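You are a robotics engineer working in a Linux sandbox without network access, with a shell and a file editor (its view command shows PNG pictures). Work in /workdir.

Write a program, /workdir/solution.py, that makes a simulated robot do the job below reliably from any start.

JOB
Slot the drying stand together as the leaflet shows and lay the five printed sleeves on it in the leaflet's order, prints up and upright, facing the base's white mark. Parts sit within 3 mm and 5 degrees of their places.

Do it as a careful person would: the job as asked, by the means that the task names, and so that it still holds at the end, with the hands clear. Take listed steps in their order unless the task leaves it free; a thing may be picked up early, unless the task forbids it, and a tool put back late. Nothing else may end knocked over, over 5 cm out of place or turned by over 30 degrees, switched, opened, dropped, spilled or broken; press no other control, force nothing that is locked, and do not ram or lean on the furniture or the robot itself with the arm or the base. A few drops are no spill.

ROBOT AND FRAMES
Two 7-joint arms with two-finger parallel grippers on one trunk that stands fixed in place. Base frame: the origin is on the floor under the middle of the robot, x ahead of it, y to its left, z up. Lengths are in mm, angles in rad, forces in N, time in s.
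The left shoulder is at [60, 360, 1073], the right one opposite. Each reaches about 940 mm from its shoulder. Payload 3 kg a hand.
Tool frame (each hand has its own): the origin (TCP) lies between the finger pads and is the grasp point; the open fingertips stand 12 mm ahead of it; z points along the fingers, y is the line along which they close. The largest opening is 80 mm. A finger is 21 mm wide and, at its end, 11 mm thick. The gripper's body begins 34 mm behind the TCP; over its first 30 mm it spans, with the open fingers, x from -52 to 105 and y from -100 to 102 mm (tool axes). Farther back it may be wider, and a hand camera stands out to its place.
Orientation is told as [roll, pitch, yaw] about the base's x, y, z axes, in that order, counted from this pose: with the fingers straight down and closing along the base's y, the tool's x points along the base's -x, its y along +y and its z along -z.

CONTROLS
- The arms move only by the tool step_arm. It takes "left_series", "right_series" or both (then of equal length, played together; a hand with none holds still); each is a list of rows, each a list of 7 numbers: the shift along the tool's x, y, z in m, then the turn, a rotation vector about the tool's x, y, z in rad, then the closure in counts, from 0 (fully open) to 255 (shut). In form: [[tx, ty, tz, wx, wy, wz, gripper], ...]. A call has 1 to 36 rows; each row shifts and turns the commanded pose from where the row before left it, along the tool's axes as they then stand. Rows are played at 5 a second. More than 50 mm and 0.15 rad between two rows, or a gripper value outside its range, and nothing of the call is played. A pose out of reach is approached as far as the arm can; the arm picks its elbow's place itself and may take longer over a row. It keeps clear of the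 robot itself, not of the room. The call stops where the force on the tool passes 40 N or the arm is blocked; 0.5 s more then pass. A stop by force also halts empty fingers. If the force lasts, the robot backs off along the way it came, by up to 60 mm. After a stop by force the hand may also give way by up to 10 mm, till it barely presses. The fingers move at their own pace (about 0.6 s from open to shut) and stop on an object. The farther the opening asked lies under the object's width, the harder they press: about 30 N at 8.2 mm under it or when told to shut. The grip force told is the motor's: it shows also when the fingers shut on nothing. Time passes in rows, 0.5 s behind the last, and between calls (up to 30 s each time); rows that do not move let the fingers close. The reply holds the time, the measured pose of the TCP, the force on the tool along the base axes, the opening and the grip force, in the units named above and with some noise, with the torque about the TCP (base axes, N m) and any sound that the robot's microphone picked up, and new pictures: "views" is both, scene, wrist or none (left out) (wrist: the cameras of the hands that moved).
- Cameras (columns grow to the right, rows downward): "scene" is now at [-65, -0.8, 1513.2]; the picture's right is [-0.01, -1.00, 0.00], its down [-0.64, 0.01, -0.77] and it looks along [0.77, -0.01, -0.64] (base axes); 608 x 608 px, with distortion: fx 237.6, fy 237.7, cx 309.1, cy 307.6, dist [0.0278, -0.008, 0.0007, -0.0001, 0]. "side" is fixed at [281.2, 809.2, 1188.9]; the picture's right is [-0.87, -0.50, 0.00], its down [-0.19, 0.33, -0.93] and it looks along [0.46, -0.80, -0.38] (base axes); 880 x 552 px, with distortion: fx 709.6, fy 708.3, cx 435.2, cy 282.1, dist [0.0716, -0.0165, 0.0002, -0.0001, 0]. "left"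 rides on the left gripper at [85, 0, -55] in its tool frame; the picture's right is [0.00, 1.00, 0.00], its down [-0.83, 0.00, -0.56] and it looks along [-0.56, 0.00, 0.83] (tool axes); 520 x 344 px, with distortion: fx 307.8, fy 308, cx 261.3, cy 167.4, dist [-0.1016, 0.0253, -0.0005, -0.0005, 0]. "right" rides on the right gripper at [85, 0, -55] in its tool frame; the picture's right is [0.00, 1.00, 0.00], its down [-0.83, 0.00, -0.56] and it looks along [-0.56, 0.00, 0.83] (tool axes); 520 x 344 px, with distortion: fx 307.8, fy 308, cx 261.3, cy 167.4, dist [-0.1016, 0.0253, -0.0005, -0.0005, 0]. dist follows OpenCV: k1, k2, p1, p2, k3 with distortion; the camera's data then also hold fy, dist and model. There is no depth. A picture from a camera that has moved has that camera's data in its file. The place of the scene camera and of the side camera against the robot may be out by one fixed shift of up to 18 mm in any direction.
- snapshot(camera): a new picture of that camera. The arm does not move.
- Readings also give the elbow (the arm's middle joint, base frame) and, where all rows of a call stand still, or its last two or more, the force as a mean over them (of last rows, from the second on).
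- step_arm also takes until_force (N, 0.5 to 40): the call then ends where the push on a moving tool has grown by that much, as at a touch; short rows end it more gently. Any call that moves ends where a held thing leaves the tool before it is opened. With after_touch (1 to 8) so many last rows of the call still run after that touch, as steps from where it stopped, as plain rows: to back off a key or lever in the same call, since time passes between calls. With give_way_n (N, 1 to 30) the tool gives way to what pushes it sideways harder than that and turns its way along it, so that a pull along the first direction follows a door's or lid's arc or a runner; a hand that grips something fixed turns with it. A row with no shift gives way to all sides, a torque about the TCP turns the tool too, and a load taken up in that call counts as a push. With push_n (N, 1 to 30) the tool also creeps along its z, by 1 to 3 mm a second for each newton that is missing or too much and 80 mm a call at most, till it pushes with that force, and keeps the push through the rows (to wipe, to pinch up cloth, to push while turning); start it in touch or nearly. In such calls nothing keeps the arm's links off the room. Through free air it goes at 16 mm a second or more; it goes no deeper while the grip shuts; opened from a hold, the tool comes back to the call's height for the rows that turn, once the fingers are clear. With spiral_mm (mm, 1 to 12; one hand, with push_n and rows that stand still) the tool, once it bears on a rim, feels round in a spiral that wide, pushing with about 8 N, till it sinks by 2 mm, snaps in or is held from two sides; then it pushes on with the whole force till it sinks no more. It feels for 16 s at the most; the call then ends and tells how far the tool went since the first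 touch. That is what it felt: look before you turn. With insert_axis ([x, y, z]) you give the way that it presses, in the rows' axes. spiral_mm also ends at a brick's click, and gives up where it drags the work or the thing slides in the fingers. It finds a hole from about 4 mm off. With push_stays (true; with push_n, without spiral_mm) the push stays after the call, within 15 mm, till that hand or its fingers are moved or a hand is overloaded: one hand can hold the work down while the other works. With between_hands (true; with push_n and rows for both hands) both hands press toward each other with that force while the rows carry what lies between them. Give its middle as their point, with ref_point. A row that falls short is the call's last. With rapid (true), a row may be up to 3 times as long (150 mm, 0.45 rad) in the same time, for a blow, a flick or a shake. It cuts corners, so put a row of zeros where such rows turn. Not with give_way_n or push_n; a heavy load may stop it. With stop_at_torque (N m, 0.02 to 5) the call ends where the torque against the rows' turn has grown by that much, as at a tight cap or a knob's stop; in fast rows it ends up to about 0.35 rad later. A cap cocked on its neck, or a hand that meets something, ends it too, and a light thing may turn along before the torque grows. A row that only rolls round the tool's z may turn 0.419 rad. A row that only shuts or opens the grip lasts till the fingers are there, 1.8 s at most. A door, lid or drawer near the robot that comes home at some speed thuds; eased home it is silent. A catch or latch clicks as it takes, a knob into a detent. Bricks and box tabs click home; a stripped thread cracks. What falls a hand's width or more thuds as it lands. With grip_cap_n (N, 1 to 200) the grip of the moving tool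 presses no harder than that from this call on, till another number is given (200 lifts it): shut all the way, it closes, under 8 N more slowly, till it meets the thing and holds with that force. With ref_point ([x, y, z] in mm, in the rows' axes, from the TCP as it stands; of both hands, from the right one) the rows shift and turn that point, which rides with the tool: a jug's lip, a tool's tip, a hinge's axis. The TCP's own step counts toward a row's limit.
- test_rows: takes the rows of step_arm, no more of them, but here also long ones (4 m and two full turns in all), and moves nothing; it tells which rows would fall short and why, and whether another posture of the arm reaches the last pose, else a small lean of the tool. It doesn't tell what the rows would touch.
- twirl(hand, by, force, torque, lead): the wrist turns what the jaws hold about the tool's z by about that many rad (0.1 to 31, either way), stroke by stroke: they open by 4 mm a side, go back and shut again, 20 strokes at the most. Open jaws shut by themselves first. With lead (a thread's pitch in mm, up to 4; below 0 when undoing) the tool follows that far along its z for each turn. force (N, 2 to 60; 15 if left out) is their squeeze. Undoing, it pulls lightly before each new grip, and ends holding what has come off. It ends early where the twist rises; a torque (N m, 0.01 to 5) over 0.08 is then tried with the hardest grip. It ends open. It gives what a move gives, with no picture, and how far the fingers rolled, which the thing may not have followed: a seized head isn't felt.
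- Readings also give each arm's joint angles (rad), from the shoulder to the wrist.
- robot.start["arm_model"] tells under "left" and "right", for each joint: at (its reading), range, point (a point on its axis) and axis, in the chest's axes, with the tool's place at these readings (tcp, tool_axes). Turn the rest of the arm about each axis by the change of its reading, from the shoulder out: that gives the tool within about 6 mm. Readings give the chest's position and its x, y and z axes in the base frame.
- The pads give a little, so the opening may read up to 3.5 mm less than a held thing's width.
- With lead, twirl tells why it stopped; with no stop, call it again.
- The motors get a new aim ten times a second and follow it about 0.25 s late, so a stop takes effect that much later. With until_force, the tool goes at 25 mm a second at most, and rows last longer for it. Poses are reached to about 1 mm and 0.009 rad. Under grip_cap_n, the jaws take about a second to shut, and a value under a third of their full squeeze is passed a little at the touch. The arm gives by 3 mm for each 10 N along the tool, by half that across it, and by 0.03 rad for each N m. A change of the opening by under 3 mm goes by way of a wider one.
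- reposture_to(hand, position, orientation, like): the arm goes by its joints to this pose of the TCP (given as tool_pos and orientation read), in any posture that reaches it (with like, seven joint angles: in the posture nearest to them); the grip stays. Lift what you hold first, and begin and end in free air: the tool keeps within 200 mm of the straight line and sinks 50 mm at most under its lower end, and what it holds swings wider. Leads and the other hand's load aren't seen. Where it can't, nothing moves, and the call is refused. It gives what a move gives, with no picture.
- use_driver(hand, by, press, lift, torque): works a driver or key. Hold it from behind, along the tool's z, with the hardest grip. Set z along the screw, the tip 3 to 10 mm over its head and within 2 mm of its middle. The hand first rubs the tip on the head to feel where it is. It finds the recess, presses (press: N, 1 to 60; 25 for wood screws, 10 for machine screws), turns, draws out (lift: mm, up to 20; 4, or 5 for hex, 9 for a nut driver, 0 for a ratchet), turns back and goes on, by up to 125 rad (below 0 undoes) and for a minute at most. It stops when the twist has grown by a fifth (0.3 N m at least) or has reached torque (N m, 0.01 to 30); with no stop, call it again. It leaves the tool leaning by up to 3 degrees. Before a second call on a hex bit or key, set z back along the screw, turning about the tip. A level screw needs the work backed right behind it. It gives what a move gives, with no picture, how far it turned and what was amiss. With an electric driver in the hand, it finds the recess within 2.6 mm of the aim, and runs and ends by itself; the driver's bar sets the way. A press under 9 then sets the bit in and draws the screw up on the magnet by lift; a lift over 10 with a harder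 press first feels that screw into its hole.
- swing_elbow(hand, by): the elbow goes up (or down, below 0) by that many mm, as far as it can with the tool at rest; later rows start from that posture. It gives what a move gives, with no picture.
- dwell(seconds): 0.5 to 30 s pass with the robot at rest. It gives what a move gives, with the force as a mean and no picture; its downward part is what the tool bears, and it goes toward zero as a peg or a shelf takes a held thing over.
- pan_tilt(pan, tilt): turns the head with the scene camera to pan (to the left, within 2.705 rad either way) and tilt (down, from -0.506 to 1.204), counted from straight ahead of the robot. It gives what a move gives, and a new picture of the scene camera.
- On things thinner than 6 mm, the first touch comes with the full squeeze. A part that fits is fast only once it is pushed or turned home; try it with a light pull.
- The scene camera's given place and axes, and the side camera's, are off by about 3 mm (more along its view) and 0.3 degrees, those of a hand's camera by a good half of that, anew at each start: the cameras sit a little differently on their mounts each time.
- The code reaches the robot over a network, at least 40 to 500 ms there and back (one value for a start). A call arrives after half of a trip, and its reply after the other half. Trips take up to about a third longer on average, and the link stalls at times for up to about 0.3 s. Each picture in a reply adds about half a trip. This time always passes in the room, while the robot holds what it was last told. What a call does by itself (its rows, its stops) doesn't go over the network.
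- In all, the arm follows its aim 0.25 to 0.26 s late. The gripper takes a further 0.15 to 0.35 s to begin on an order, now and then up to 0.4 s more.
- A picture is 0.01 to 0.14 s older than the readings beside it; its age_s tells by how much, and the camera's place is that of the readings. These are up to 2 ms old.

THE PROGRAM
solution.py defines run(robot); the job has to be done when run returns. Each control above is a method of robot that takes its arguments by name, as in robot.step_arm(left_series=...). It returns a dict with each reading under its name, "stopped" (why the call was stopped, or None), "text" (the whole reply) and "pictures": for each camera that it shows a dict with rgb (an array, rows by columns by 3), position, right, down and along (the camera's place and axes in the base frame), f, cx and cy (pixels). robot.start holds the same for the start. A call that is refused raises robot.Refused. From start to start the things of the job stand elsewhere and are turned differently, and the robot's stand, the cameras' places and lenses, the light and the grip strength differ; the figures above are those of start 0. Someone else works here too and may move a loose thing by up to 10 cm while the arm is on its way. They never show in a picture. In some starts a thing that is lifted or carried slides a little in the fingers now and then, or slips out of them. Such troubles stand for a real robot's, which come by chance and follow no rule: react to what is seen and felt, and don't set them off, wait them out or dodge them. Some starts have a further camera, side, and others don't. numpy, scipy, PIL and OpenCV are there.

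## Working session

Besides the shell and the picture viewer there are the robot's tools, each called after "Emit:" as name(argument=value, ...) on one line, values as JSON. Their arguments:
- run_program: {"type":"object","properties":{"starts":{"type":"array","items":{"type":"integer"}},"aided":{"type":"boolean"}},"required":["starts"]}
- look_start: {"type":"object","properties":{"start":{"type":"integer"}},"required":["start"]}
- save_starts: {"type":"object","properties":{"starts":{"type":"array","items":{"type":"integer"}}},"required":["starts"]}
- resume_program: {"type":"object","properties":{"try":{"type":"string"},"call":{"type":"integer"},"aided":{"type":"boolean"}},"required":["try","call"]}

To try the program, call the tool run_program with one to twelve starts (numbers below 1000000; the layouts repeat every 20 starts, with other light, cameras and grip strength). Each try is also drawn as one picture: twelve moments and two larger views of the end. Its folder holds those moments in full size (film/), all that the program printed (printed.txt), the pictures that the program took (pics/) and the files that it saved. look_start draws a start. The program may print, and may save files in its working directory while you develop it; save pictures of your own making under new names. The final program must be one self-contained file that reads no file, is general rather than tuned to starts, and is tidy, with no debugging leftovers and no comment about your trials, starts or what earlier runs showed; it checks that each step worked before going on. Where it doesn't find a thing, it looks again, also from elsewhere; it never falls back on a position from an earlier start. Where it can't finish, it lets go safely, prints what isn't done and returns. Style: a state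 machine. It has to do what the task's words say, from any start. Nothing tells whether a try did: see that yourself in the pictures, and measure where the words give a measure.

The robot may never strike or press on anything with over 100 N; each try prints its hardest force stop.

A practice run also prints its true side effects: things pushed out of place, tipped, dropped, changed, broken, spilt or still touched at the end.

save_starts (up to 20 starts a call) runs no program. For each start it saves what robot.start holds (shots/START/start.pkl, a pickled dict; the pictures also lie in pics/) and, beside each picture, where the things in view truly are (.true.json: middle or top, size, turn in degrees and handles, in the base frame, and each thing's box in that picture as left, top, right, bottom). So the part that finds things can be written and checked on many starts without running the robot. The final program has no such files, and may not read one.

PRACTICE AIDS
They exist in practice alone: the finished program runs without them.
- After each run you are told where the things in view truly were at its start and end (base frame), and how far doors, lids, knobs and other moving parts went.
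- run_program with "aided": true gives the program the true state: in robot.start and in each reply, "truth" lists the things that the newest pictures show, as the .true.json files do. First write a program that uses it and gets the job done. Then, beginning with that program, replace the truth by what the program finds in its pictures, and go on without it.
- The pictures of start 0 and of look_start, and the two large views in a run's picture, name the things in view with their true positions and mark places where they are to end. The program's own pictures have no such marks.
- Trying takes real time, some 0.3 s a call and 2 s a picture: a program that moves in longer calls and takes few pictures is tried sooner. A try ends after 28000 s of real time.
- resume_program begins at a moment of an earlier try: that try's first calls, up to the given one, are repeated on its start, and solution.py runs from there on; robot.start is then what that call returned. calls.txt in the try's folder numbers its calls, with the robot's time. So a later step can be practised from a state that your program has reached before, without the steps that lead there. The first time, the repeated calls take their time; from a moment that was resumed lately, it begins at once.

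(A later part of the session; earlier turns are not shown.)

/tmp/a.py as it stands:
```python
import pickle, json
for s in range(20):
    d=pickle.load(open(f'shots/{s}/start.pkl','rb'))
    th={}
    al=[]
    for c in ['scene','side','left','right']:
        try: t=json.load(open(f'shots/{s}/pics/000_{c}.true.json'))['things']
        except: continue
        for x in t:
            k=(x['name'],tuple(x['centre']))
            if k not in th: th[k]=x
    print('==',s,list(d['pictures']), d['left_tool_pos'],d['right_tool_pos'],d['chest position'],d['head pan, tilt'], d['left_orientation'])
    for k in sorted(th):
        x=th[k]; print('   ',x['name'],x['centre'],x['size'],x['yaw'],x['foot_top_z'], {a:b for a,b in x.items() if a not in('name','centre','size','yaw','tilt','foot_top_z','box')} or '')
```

```bash
cd /workdir; python3 /tmp/a.py | grep -E "==|board|base|leaflet"
```

```text
== 0 ['scene', 'right', 'left', 'side'] [514.7, 189.5, 1046.5] [506.8, -291.1, 994.3] [-0.1, 0.2, 1072.9] [-0.009, 0.693] [0.0, 0.0, 0.0]
    slat board [762.0, 310.0, 749.0] [260.0, 320.0, 19.0] -90.0 [740.0, 759.0] 
    sleeve board [775.0, -326.0, 749.0] [260.0, 340.0, 18.0] -93.0 [740.0, 758.0] 
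    stand base [730.0, -9.0, 753.0] [296.0, 270.0, 27.0] -4.0 [740.0, 767.0] 
== 1 ['scene', 'right', 'left', 'side'] [562.8, 354.5, 1048.6] [486.1, -184.9, 992.4] [-0.1, -0.2, 1072.8] [0.061, 0.883] [0.0, 0.0, 0.0]
    leaflet [798.0, 74.0, 873.0] [420.0, 193.0, 265.0] -92.0 [740.0, 1005.0] 
    slat board [462.0, 360.0, 749.0] [260.0, 320.0, 19.0] -90.0 [740.0, 759.0] 
    sleeve board [460.0, -264.0, 749.0] [260.0, 340.0, 18.0] -90.0 [740.0, 758.0] 
    stand base [459.0, 39.0, 753.0] [296.0, 270.0, 27.0] -91.0 [740.0, 767.0] 
== 2 ['scene', 'right', 'left', 'side'] [568.5, 344.0, 1086.4] [653.7, -209.1, 1013.3] [-0.0, -0.1, 1073.0] [0.101, 0.962] [0.0, 0.0, -0.001]
    leaflet [840.0, 80.0, 873.0] [420.0, 193.0, 265.0] -88.0 [740.0, 1005.0] 
    slat board [523.0, 409.0, 749.0] [260.0, 320.0, 19.0] -92.0 [740.0, 759.0] 
    sleeve board [532.0, -205.0, 749.0] [260.0, 340.0, 18.0] -95.0 [740.0, 758.0] 
    stand base [503.0, 105.0, 753.0] [296.0, 270.0, 27.0] -90.0 [740.0, 767.0] 
== 3 ['scene', 'right', 'left', 'side'] [585.5, 106.6, 1010.5] [529.5, -276.4, 1042.7] [0.0, 0.1, 1073.0] [-0.093, 0.836] [0.0, 0.0, 0.0]
    leaflet [928.0, -23.0, 873.0] [420.0, 193.0, 265.0] -92.0 [740.0, 1005.0] 
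    slat board [621.0, 260.0, 749.0] [260.0, 320.0, 19.0] -90.0 [740.0, 759.0] 
    sleeve board [614.0, -382.0, 749.0] [260.0, 340.0, 18.0] -87.0 [740.0, 758.0] 
    stand base [598.0, -50.0, 753.0] [296.0, 270.0, 27.0] -91.0 [740.0, 767.0] 
== 4 ['scene', 'right', 'left', 'side'] [587.0, 379.5, 1034.1] [620.5, -184.3, 1047.9] [0.0, -0.3, 1073.0] [0.11, 0.852] [0.0, 0.0, 0.0]
    slat board [676.0, 405.0, 749.0] [260.0, 320.0, 19.0] -90.0 [740.0, 759.0] 
    sleeve board [657.0, -235.0, 749.0] [260.0, 340.0, 18.0] -90.0 [740.0, 758.0] 
    stand base [671.0, 104.0, 753.0] [296.0, 270.0, 27.0] -88.0 [740.0, 767.0] 
== 5 ['scene', 'right', 'left', 'side'] [462.5, 276.2, 1053.7] [568.7, -81.4, 999.7] [0.0, -0.1, 1073.1] [0.152, 0.881] [0.0, 0.0, 0.0]
    leaflet [788.0, 82.0, 873.0] [420.0, 193.0, 265.0] -90.0 [740.0, 1005.0] 
    slat board [462.0, 410.0, 749.0] [260.0, 320.0, 19.0] -90.0 [740.0, 759.0] 
    sleeve board [469.0, -223.0, 749.0] [260.0, 340.0, 18.0] -88.0 [740.0, 758.0] 
    stand base [486.0, 113.0, 753.0] [296.0, 270.0, 27.0] -90.0 [740.0, 767.0] 
== 6 ['scene', 'right', 'left', 'side'] [601.2, 238.1, 1020.3] [570.0, -301.2, 987.5] [-0.0, -0.2, 1072.9] [-0.049, 0.728] [0.0, 0.0, 0.0]
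    slat board [669.0, 313.0, 749.0] [260.0, 320.0, 19.0] -87.0 [740.0, 759.0] 
    sleeve board [654.0, -337.0, 749.0] [260.0, 340.0, 18.0] -92.0 [740.0, 758.0] 
    stand base [687.0, -1.0, 753.0] [296.0, 270.0, 27.0] -92.0 [740.0, 767.0] 
== 7 ['scene', 'right', 'left', 'side'] [651.8, 238.6, 1090.0] [499.6, -238.4, 995.5] [-0.1, -0.1, 1073.1] [-0.044, 0.86] [0.0, 0.0, 0.0]
    slat board [578.0, 262.0, 749.0] [260.0, 320.0, 19.0] -89.0 [740.0, 759.0] 
    sleeve board [564.0, -364.0, 749.0] [260.0, 340.0, 18.0] -89.0 [740.0, 758.0] 
    stand base [589.0, -63.0, 753.0] [296.0, 270.0, 27.0] -91.0 [740.0, 767.0] 
== 8 ['scene', 'right', 'left', 'side'] [537.8, 121.8, 987.1] [507.4, -308.8, 1020.2] [0.0, 0.0, 1073.0] [-0.065, 0.85] [0.0, 0.0, 0.0]
    leaflet [913.0, -23.0, 873.0] [420.0, 193.0, 265.0] -90.0 [740.0, 1005.0] 
    slat board [562.0, 260.0, 749.0] [260.0, 320.0, 19.0] -90.0 [740.0, 759.0] 
    sleeve board [586.0, -369.0, 749.0] [260.0, 340.0, 18.0] -92.0 [740.0, 758.0] 
    stand base [564.0, -60.0, 753.0] [296.0, 270.0, 27.0] -93.0 [740.0, 767.0] 
== 9 ['scene', 'right', 'left', 'side'] [614.5, 118.1, 1067.8] [462.8, -293.4, 1023.4] [0.0, 0.0, 1073.0] [-0.059, 0.799] [0.0, 0.0, 0.0]
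    leaflet [824.0, -38.0, 873.0] [420.0, 193.0, 265.0] -87.0 [740.0, 1005.0] 
    slat board [512.0, 260.0, 749.0] [260.0, 320.0, 19.0] -90.0 [740.0, 759.0] 
    sleeve board [524.0, -384.0, 749.0] [260.0, 340.0, 18.0] -92.0 [740.0, 758.0] 
    stand base [497.0, -46.0, 753.0] [296.0, 270.0, 27.0] -86.0 [740.0, 767.0] 
== 10 ['scene', 'right', 'left', 'side'] [462.2, 306.5, 1044.4] [534.8, -134.4, 1012.2] [-0.2, 0.1, 1073.0] [0.201, 0.84] [0.0, 0.0, 0.0]
    slat board [603.0, 458.0, 749.0] [260.0, 320.0, 19.0] -91.0 [740.0, 759.0] 
    sleeve board [634.0, -175.0, 749.0] [260.0, 340.0, 18.0] -95.0 [740.0, 758.0] 
    stand base [594.0, 147.0, 753.0] [296.0, 270.0, 27.0] -92.0 [740.0, 767.0] 
== 11 ['scene', 'right', 'left', 'side'] [436.0, 275.6, 1026.3] [541.1, -132.8, 1028.0] [0.0, -0.1, 1072.9] [0.106, 0.864] [0.0, 0.0, 0.0]
    slat board [562.0, 410.0, 749.0] [260.0, 320.0, 19.0] -90.0 [740.0, 759.0] 
    sleeve board [590.0, -210.0, 749.0] [260.0, 340.0, 18.0] -90.0 [740.0, 758.0] 
    stand base [565.0, 96.0, 753.0] [296.0, 270.0, 27.0] -86.0 [740.0, 767.0] 
== 12 ['scene', 'right', 'left', 'side'] [466.3, 321.9, 1068.0] [508.7, -123.7, 1071.5] [-0.1, -0.1, 1072.9] [0.218, 0.689] [0.0, 0.0, 0.002]
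    slat board [578.0, 456.0, 749.0] [260.0, 320.0, 19.0] -92.0 [740.0, 759.0] 
    sleeve board [562.0, -168.0, 749.0] [260.0, 340.0, 18.0] -85.0 [740.0, 758.0] 
    stand base [591.0, 154.0, 753.0] [296.0, 270.0, 27.0] -90.0 [740.0, 767.0] 
== 13 ['scene', 'right', 'left', 'side'] [483.7, 174.1, 1021.6] [526.3, -307.5, 1039.1] [0.0, 0.1, 1073.1] [-0.068, 0.723] [0.0, 0.0, 0.0]
    leaflet [862.0, 23.0, 873.0] [420.0, 193.0, 265.0] -91.0 [740.0, 1005.0] 
    slat board [577.0, 306.0, 749.0] [260.0, 320.0, 19.0] -92.0 [740.0, 759.0] 
    sleeve board [549.0, -326.0, 749.0] [260.0, 340.0, 18.0] -87.0 [740.0, 758.0] 
    stand base [556.0, -6.0, 753.0] [296.0, 270.0, 27.0] -86.0 [740.0, 767.0] 
== 14 ['scene', 'right', 'left', 'side'] [647.7, 180.2, 1018.5] [570.8, -219.8, 1037.9] [-0.0, 0.1, 1072.9] [-0.03, 0.909] [0.0, 0.0, 0.0]
    leaflet [841.0, -9.0, 873.0] [420.0, 193.0, 265.0] -88.0 [740.0, 1005.0] 
    slat board [512.0, 310.0, 749.0] [260.0, 320.0, 19.0] -90.0 [740.0, 759.0] 
    sleeve board [499.0, -337.0, 749.0] [260.0, 340.0, 18.0] -93.0 [740.0, 758.0] 
    stand base [517.0, -2.0, 753.0] [296.0, 270.0, 27.0] -93.0 [740.0, 767.0] 
== 15 ['scene', 'right', 'left', 'side'] [519.1, 336.5, 1049.9] [499.7, -126.7, 1010.2] [-0.0, -0.1, 1072.9] [0.026, 1.021] [0.0, 0.0, 0.0]
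    leaflet [793.0, 67.0, 873.0] [420.0, 193.0, 265.0] -84.0 [740.0, 1005.0] 
    slat board [462.0, 360.0, 749.0] [260.0, 320.0, 19.0] -90.0 [740.0, 759.0] 
    sleeve board [474.0, -259.0, 749.0] [260.0, 340.0, 18.0] -90.0 [740.0, 758.0] 
    stand base [480.0, 60.0, 753.0] [296.0, 270.0, 27.0] -88.0 [740.0, 767.0] 
== 16 ['scene', 'right', 'left', 'side'] [605.3, 297.0, 1059.4] [595.8, -213.0, 1062.7] [0.2, 0.1, 1073.0] [0.093, 0.883] [0.0, 0.0, 0.0]
    leaflet [781.0, 51.0, 873.0] [420.0, 193.0, 265.0] -86.0 [740.0, 1005.0] 
    slat board [462.0, 360.0, 749.0] [260.0, 320.0, 19.0] -90.0 [740.0, 759.0] 
    sleeve board [455.0, -249.0, 749.0] [260.0, 340.0, 18.0] -96.0 [740.0, 758.0] 
    stand base [469.0, 64.0, 753.0] [296.0, 270.0, 27.0] -89.0 [740.0, 767.0] 
== 17 ['scene', 'right', 'left', 'side'] [505.8, 293.8, 1076.8] [580.0, -119.5, 1054.4] [0.1, 0.0, 1072.9] [0.12, 0.867] [0.0, 0.0, 0.0]
    leaflet [845.0, 126.0, 873.0] [420.0, 193.0, 265.0] -86.0 [740.0, 1005.0] 
    slat board [512.0, 409.0, 749.0] [260.0, 320.0, 19.0] -92.0 [740.0, 759.0] 
    sleeve board [507.0, -237.0, 749.0] [260.0, 340.0, 18.0] -94.0 [740.0, 758.0] 
    stand base [528.0, 101.0, 753.0] [296.0, 270.0, 27.0] -91.0 [740.0, 767.0] 
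== 18 ['scene', 'right', 'left', 'side'] [512.1, 220.2, 1080.3] [583.3, -149.8, 1045.4] [0.0, 0.1, 1072.9] [0.07, 0.696] [0.0, 0.0, 0.0]
    slat board [612.0, 360.0, 749.0] [260.0, 320.0, 19.0] -90.0 [740.0, 759.0] 
    sleeve board [623.0, -281.0, 749.0] [260.0, 340.0, 18.0] -90.0 [740.0, 758.0] 
    stand base [574.0, 60.0, 753.0] [296.0, 270.0, 27.0] 88.0 [740.0, 767.0] 
== 19 ['scene', 'right', 'left', 'side'] [519.8, 400.0, 1077.5] [481.3, -59.7, 1026.9] [-0.2, 0.1, 1072.9] [0.173, 0.915] [0.0, 0.0, 0.0]
    leaflet [858.0, 99.0, 873.0] [420.0, 193.0, 265.0] -84.0 [740.0, 1005.0] 
    slat board [512.0, 410.0, 749.0] [260.0, 320.0, 19.0] -90.0 [740.0, 759.0] 
    sleeve board [511.0, -219.0, 749.0] [260.0, 340.0, 18.0] -99.0 [740.0, 758.0] 
    stand base [496.0, 104.0, 753.0] [296.0, 270.0, 27.0] -91.0 [740.0, 767.0] 
```

View /workdir/dev/scenes0.png

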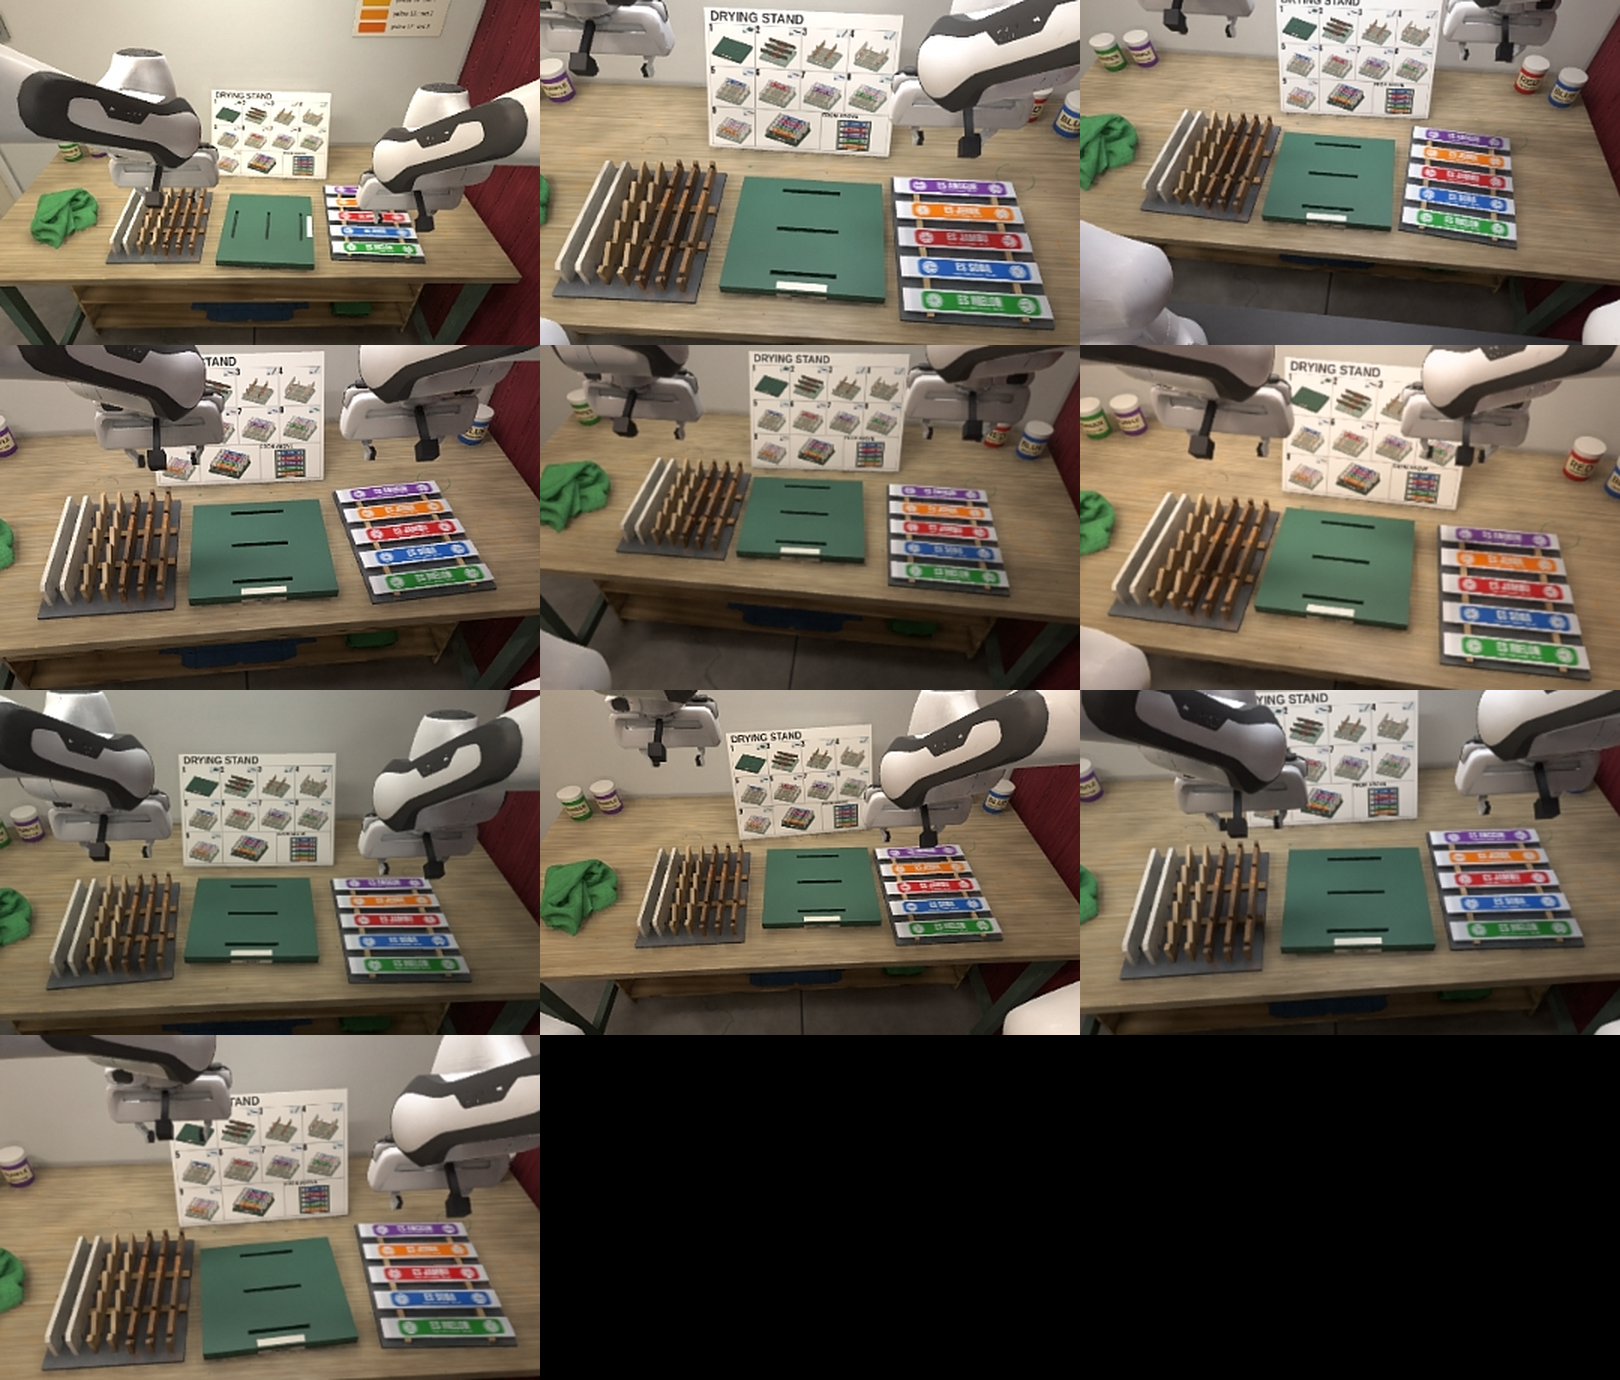

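View /workdir/dev/leaf.png

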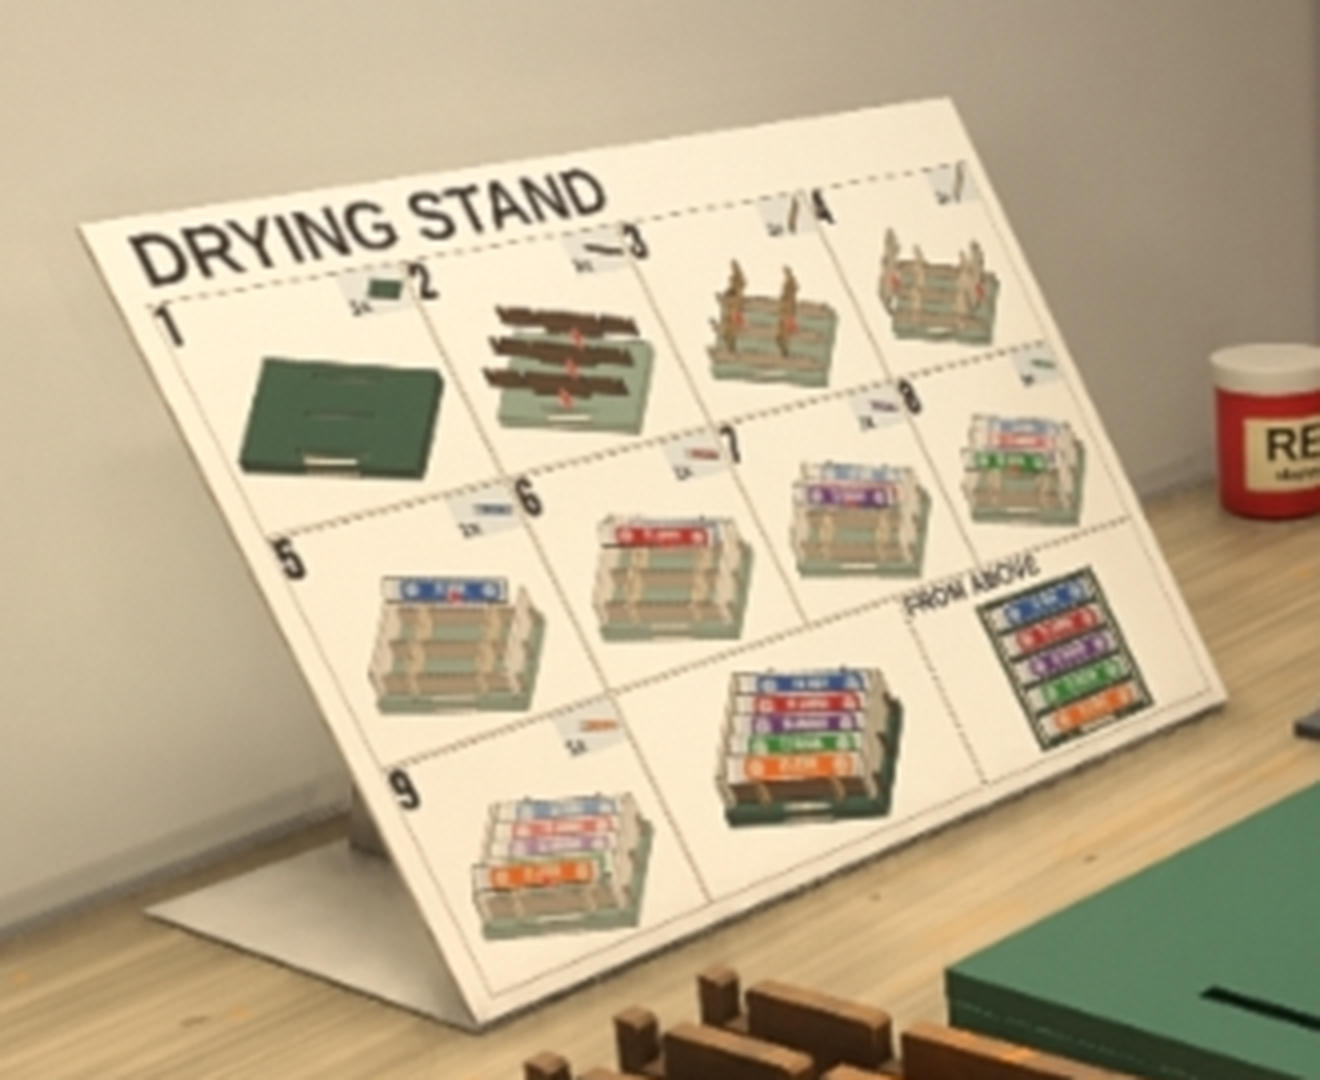

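View /workdir/dev/scenes1.png

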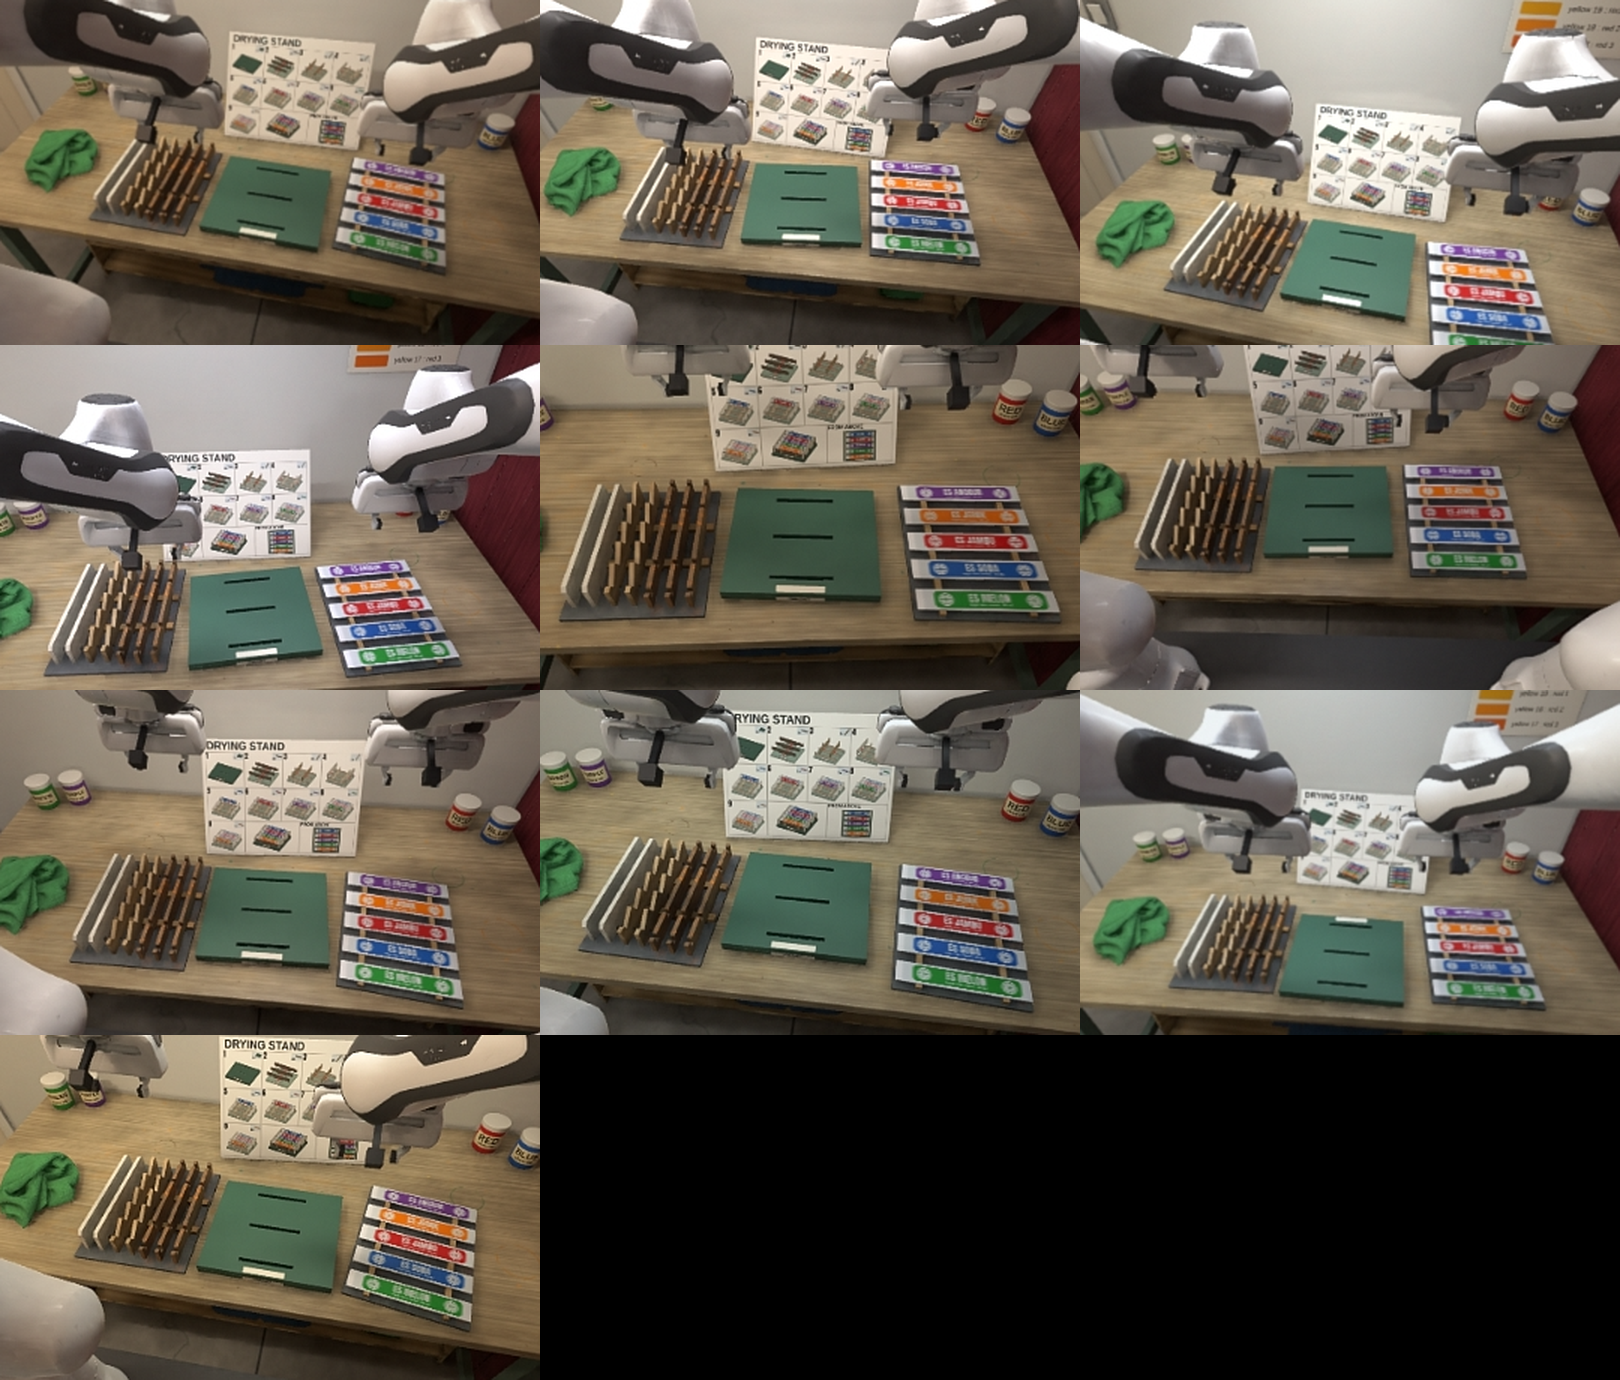

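```bash
cd /workdir; python3 -c "
from PIL import Image
ims=[Image.open(f'shots/{s}/pics/000_side.png').resize((528,331),Image.LANCZOS) for s in range(20)]
for k in range(2):
  M=Image.new('RGB',(528*3,331*4))
  for i,im in enumerate(ims[k*10:k*10+10]): M.paste(im,((i%3)*528,(i//3)*331))
  M.save(f'dev/sides{k}.png')
"
```

```text
(no output)
```

View /workdir/dev/sides1.png

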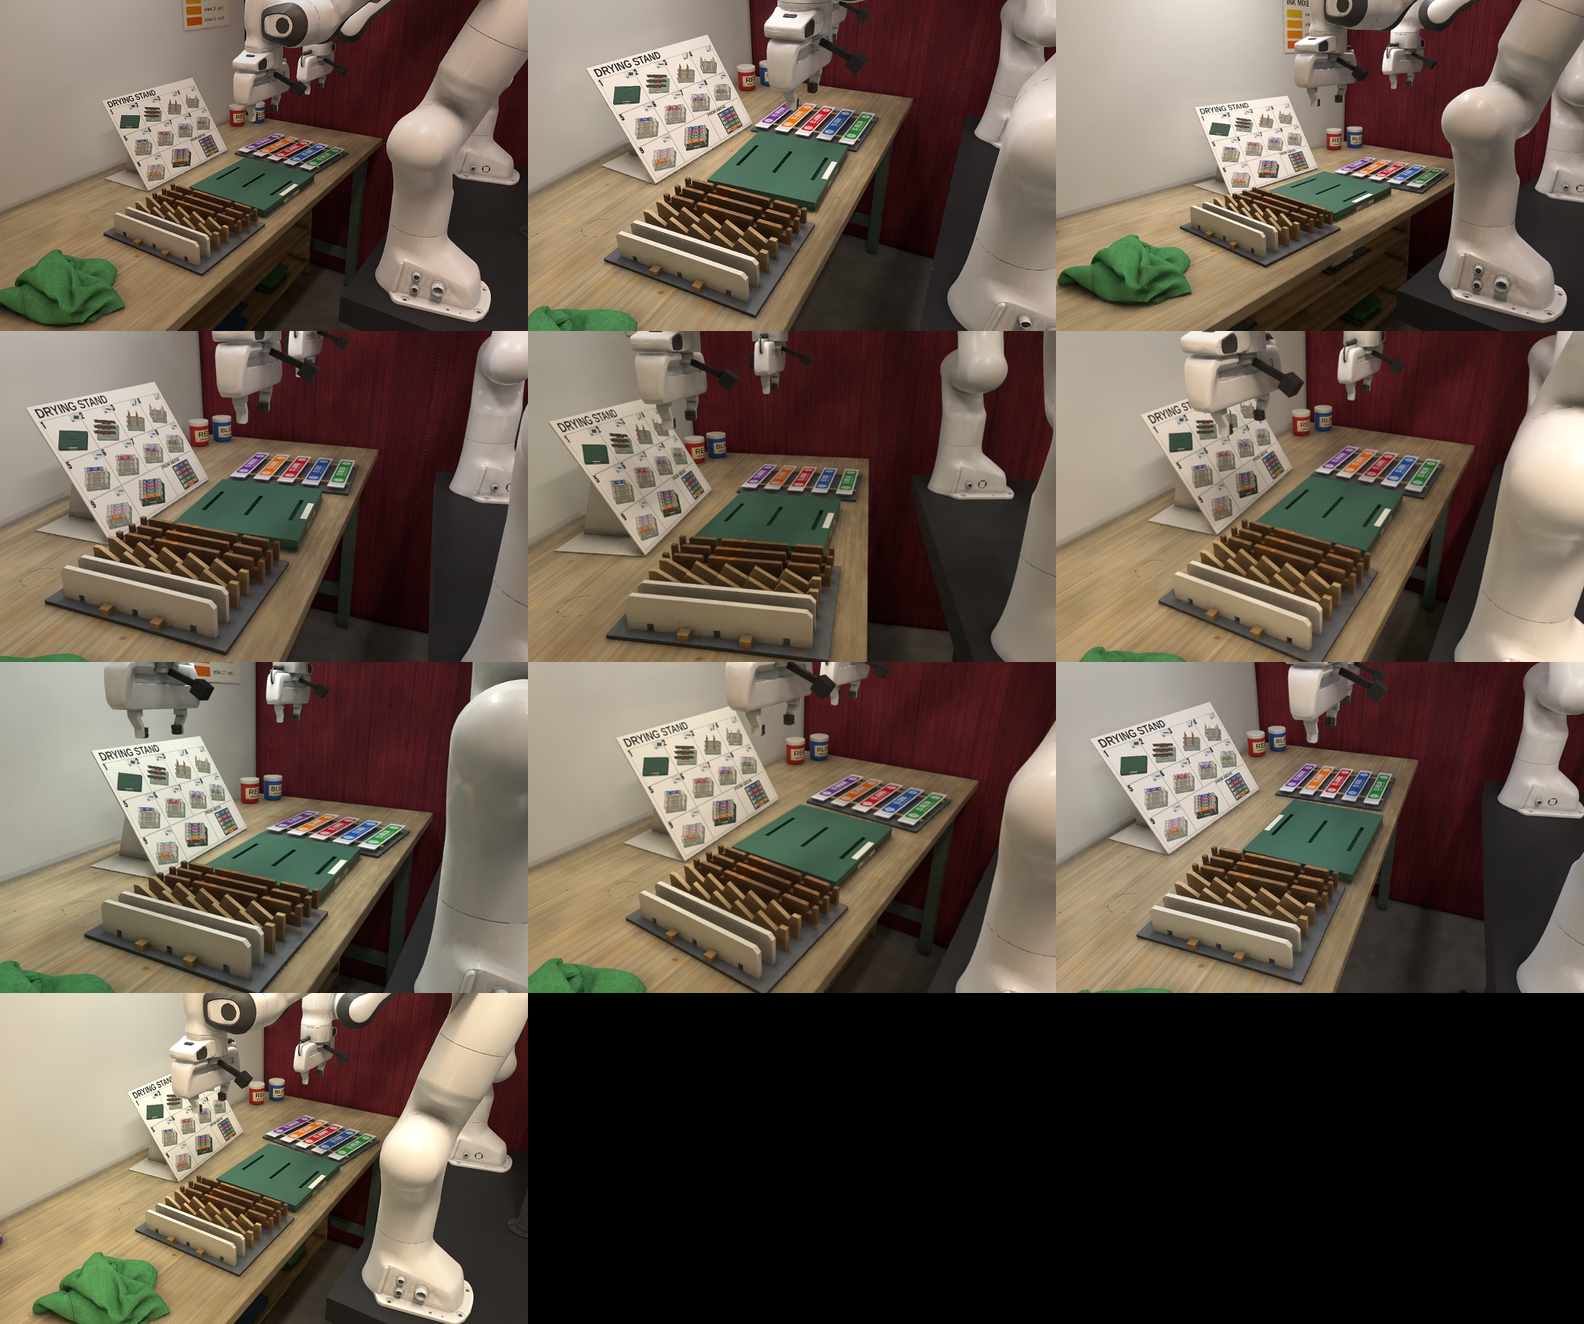

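Emit:
look_start(start=14)

```text
t: 0.0
left_tool_pos: [647.7, 180.2, 1018.5]
left_orientation: [0.0, 0.0, 0.0]
left_force: [0.9, -0.4, -0.4]
left_torque: [0.02, 0.01, -0.04]
left_opening: 79.9
left_gripper_force: 0.1
left_joint angles: [0.218, 0.248, 0.086, 1.881, -0.024, 1.012, 0.314]
left_elbow: [214.9, 318.4, 1361.2]
right_tool_pos: [570.8, -219.8, 1037.9]
right_orientation: [0.0, 0.0, 0.0]
right_force: [0.8, 0.1, -1.1]
right_torque: [-0.03, -0.01, -0.02]
right_opening: 79.9
right_gripper_force: 0.1
right_joint angles: [0.15, -0.017, 0.119, 2.18, 0.002, 0.979, 0.265]
right_elbow: [135.9, -338.8, 1389.5]
chest position: [-0.0, 0.1, 1072.9]
chest axes: [[1.0, 0.0004, 0.0], [-0.0004, 1.0, 0.0], [0.0, 0.0, 1.0]]
head pan, tilt: [-0.03, 0.909]
pictures: runs/002_start14/pics/000_scene.png, runs/002_start14/pics/000_right.png, runs/002_start14/pics/000_left.png, runs/002_start14/pics/000_side.png
```

View /workdir/runs/002_start14/pics/000_side.png

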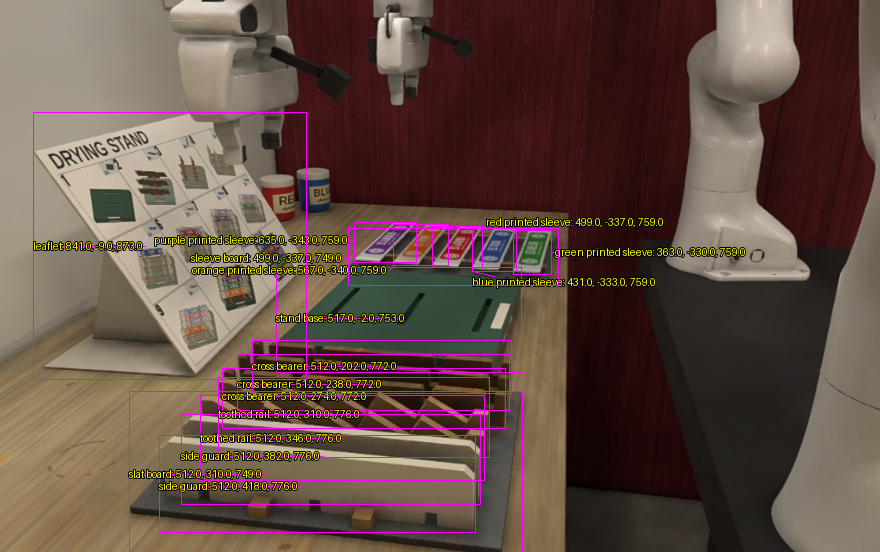

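View /workdir/shots/14/pics/000_side.png

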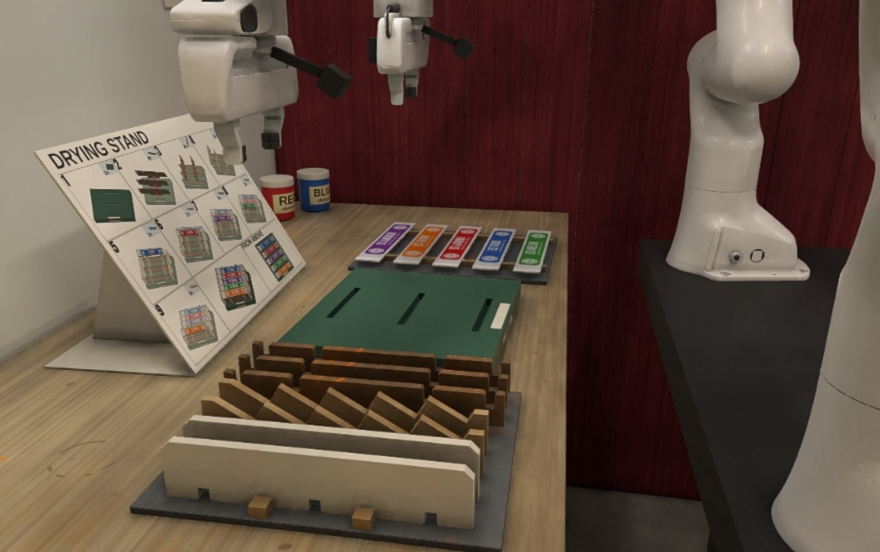

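```bash
cd /workdir; cat > dev/lib0.py <<'E'
import numpy as np, cv2, json, pickle
from scipy.spatial.transform import Rotation as Rot
R0 = np.diag([-1., 1., -1.])
def ori(roll=0., pitch=0., yaw=0.):
    return Rot.from_euler('xyz', [roll, pitch, yaw]).as_matrix() @ R0
def Rz(a): return Rot.from_euler('z', a).as_matrix()
CAM_P=np.array([85.,0,-55]); _a=np.arctan2(0.5633,0.8263)
CAM_R=np.array([[0,1,0],[-np.cos(_a),0,-np.sin(_a)],[-np.sin(_a),0,np.cos(_a)]]).T
class Bot:
    def __init__(s, robot):
        s.r=robot; s.last=robot.start; s.grip={h: int(round((80-min(80,robot.start[h+'_opening']))/80*255)) for h in ('left','right')}
    def pose(s,h):
        return np.array(s.last[h+'_tool_pos'],float), ori(*s.last[h+'_orientation'])
    def rows(s,h,p,R,step=40.,turn=0.12,grip=None):
        p0,Ra=s.pose(h); g=s.grip[h] if grip is None else grip
        rv=Rot.from_matrix(Ra.T@R).as_rotvec()
        n=int(max(1,np.ceil(np.linalg.norm(p-p0)/step),np.ceil(np.linalg.norm(rv)/turn)))
        out=[];Rp=Ra
        for i in range(n):
            d=Rp.T@(p-p0)/n/1000; out.append([*map(float,d),*map(float,rv/n),g]); Rp=Rp@Rot.from_rotvec(rv/n).as_matrix()
        return out
    def move(s,h,p,R=None,step=40.,turn=0.12,grip=None,**k):
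        if R is None: R=s.pose(h)[1]
        rows=s.rows(h,np.array(p,float),R,step,turn,grip)
        if grip is not None: s.grip[h]=grip
        for i in range(0,len(rows),36):
            s.last=s.r.step_arm(**{h+'_series':rows[i:i+36]},views='none',**k)
            if s.last['stopped']: print('STOP',h,s.last['stopped']); break
        q,Q=s.pose(h)
        print('move',h,np.round(p,1),'err',np.round(q-p,1),np.round(Rot.from_matrix(Q@R.T).as_rotvec(),4),'F',s.last[h+'_force'],'open',s.last[h+'_opening'],'t',s.last['t'])
        return s.last
    def jaw(s,h,mm=None,count=None,**k):
        s.grip[h]=count if count is not None else int(round((80-mm)/80*255))
        s.last=s.r.step_arm(**{h+'_series':[[0,0,0,0,0,0,s.grip[h]]]*4},views='none',**k)
        print('jaw',h,s.last[h+'_opening'],s.last[h+'_gripper_force'],s.last[h+'_force'],s.last[h+'_torque'])
    def snap(s,c):
        s.last=s.r.snapshot(camera=c); return s.last['pictures'][c]
    def view(s,h,target,dist,R,snap=True):
        cam=np.array(target,float)-dist*(R@CAM_R)[:,2]
        s.move(h,cam-R@CAM_P,R)
        if snap: return s.snap(h)
def things(r,name): return [t for t in r['truth'] if t['name']==name] if isinstance(r['truth'],list) else [t for t in r['truth']['things'] if t['name']==name]
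E
cat dev/lib0.py > solution.py; cat >> solution.py <<'E'
def run(robot):
    b=Bot(robot)
    print(robot.start['truth'])
    # leaflet
    L=np.array([841-96+67.,-9,873]); 
    R=ori(0,-0.45,0)
    b.move('right',[450,-350,1050])
    b.view('left',L,330,R)
    print(b.last['text']); print(b.last.keys())
    for dy,dz in [(110,50),(0,50),(-110,50),(-110,-30),(0,-30),(110,-30)]:
        b.view('left',L+[dz*0.5,dy,dz],190,R if dz>0 else ori(0,-0.3,0))
    # base from above
    b.move('left',[500,150,1050],ori())
    b.view('left',[517,-2,767],330,ori(0,0.598,0))
    b.view('left',[420,-2,767],160,ori(0,0,0))
    b.view('left',[517,-2,767],160,ori(0,0,0))
    b.move('left',[500,150,1050],ori())
    b.view('left',[512,310,790],330,ori(0,0.598,0))
    b.view('left',[512,250,790],300,ori(0,0,1.57))
    b.view('left',[512,330,790],300,ori(0,0,-1.57))
    b.view('right',[499,-337,760],380,ori(0,0.598,0))
    b.view('right',[430,-337,760],220,ori(0,0.3,0))
    b.view('right',[600,-337,760],220,ori(0,0.3,0))
E
```

```text
(no output)
```

Emit:
run_program(starts=[14], aided=true)

```text
start 14: the program crashed; ended at 5 s after 3 calls; force stops 0; side effects: none; picture: runs/003_start14/film.png
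truly, at the start (base frame, mm): stand base middle [517.0, -2.0, 753.0], turned -93.0 degrees; cross bearer middle [512.0, 274.0, 772.0], turned 0.0 degrees; cross bearer middle [512.0, 238.0, 772.0], turned 0.0 degrees; cross bearer middle [512.0, 202.0, 772.0], turned 0.0 degrees; toothed rail middle [512.0, 346.0, 776.0], turned 0.0 degrees; side guard middle [512.0, 418.0, 776.0], turned 0.0 degrees; toothed rail middle [512.0, 310.0, 776.0], turned 0.0 degrees; side guard middle [512.0, 382.0, 776.0], turned 0.0 degrees; orange printed sleeve middle [567.0, -340.0, 759.0], turned -93.0 degrees; green printed sleeve middle [363.0, -330.0, 759.0], turned -93.0 degrees; purple printed sleeve middle [635.0, -343.0, 759.0], turned -93.0 degrees; red printed sleeve middle [499.0, -337.0, 759.0], turned -93.0 degrees; blue printed sleeve middle [431.0, -333.0, 759.0], turned -93.0 degrees; sleeve board middle [499.0, -337.0, 749.0], turned -93.0 degrees; leaflet middle [841.0, -9.0, 873.0], turned -88.0 degrees; slat board middle [512.0, 310.0, 749.0], turned -90.0 degrees
truly, at the end (base frame, mm): stand base middle [517.0, -2.0, 753.0], turned -93.0 degrees; cross bearer middle [512.0, 274.0, 772.0], turned 0.0 degrees; cross bearer middle [512.0, 238.0, 772.0], turned 0.0 degrees; cross bearer middle [512.0, 202.0, 772.0], turned 0.0 degrees; toothed rail middle [512.0, 346.0, 776.0], turned 0.0 degrees; side guard middle [512.0, 418.0, 776.0], turned 0.0 degrees; toothed rail middle [512.0, 310.0, 776.0], turned 0.0 degrees; side guard middle [512.0, 382.0, 776.0], turned 0.0 degrees; orange printed sleeve middle [567.0, -340.0, 759.0], turned -93.0 degrees; green printed sleeve middle [363.0, -330.0, 759.0], turned -93.0 degrees; purple printed sleeve middle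 [635.0, -343.0, 759.0], turned -93.0 degrees; red printed sleeve middle [499.0, -337.0, 759.0], turned -93.0 degrees; blue printed sleeve middle [431.0, -333.0, 759.0], turned -93.0 degrees; leaflet middle [841.0, -9.0, 873.0], turned -88.0 degrees; sleeve board middle [499.0, -337.0, 749.0], turned -93.0 degrees; slat board middle [512.0, 310.0, 749.0], turned -90.0 degrees
ntre': [512.0, 382.0, 776.0], 'size': [270.0, 9.0, 56.0], 'yaw': 0.0, 'tilt': 0, 'foot_top_z': [748.0, 804.0]}, {'name': 'orange printed sleeve', 'centre': [567.0, -340.0, 759.0], 'size': [250.0, 44.0, 3.0], 'yaw': -93.0, 'tilt': 0, 'foot_top_z': [758.0, 761.0]}, {'name': 'green printed sleeve', 'centre': [363.0, -330.0, 759.0], 'size': [250.0, 44.0, 3.0], 'yaw': -93.0, 'tilt': 0, 'foot_top_z': [758.0, 761.0]}, {'name': 'purple printed sleeve', 'centre': [635.0, -343.0, 759.0], 'size': [250.0, 44.0, 3.0], 'yaw': -93.0, 'tilt': 0, 'foot_top_z': [758.0, 761.0]}, {'name': 'red printed sleeve', 'centre': [499.0, -337.0, 759.0], 'size': [250.0, 44.0, 3.0], 'yaw': -93.0, 'tilt': 0, 'foot_top_z': [758.0, 761.0]}, {'name': 'blue printed sleeve', 'centre': [431.0, -333.0, 759.0], 'size': [250.0, 44.0, 3.0], 'yaw': -93.0, 'tilt': 0, 'foot_top_z': [758.0, 761.0]}, {'name': 'sleeve board', 'centre': [499.0, -337.0, 749.0], 'size': [260.0, 340.0, 18.0], 'yaw': -93.0, 'tilt': 0, 'foot_top_z': [740.0, 758.0]}, {'name': 'leaflet', 'centre': [841.0, -9.0, 873.0], 'size': [420.0, 193.0, 265.0], 'yaw': -88.0, 'tilt': 0, 'foot_top_z': [740.0, 1005.0]}, {'name': 'slat board', 'centre': [512.0, 310.0, 749.0], 'size': [260.0, 320.0, 19.0], 'yaw': -90.0, 'tilt': 0, 'foot_top_z': [740.0, 759.0]}]
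move right [ 450 -350 1050] err [-1.5  0.   0.4] [ 0.002 -0.002  0.002] F [-0.1, 0.6, 0.5] open 79.9 t 1.9
move left [ 626.5   -9.  1025.1] err [ 1.2  0.1 -0.7] [-0.    -0.006 -0.004] F [0.2, 1.1, 0.6] open 79.9 t 3.9
taken
dict_keys(['stopped', 'text', 'taken', 'truth', 'pictures'])
Traceback (most recent call last):
  File "solution.py", line 53, in run
    b.view('left',L+[dz*0.5,dy,dz],190,R if dz>0 else ori(0,-0.3,0))
    ~~~~~~^^^^^^^^^^^^^^^^^^^^^^^^^^^^^^^^^^^^^^^^^^^^^^^^^^^^^^^^^^
  File "solution.py", line 40, in view
    s.move(h,cam-R@CAM_P,R)
    ~~~~~~^^^^^^^^^^^^^^^^^
  File "solution.py", line 24, in move
    rows=s.rows(h,np.array(p,float),R,step,turn,grip)
  File "solution.py", line 15, in rows
    p0,Ra=s.pose(h); g=s.grip[h] if grip is None else grip
          ~~~~~~^^^
  File "solution.py", line 13, in pose
    return np.array(s.last[h+'_tool_pos'],float), ori(*s.last[h+'_orientation'])
                    ~~~~~~^^^^^^^^^^^^^^^
KeyError: 'left_tool_pos'
```

```bash
cd /workdir; sed -i "s/s.last=s.r.snapshot(camera=c); return s.last\['pictures'\]\[c\]/s.shot=s.r.snapshot(camera=c); return s.shot['pictures'][c]/" dev/lib0.py solution.py; sed -i "/print(robot.start\['truth'\])/d" solution.py
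```

```text
(no output)
```

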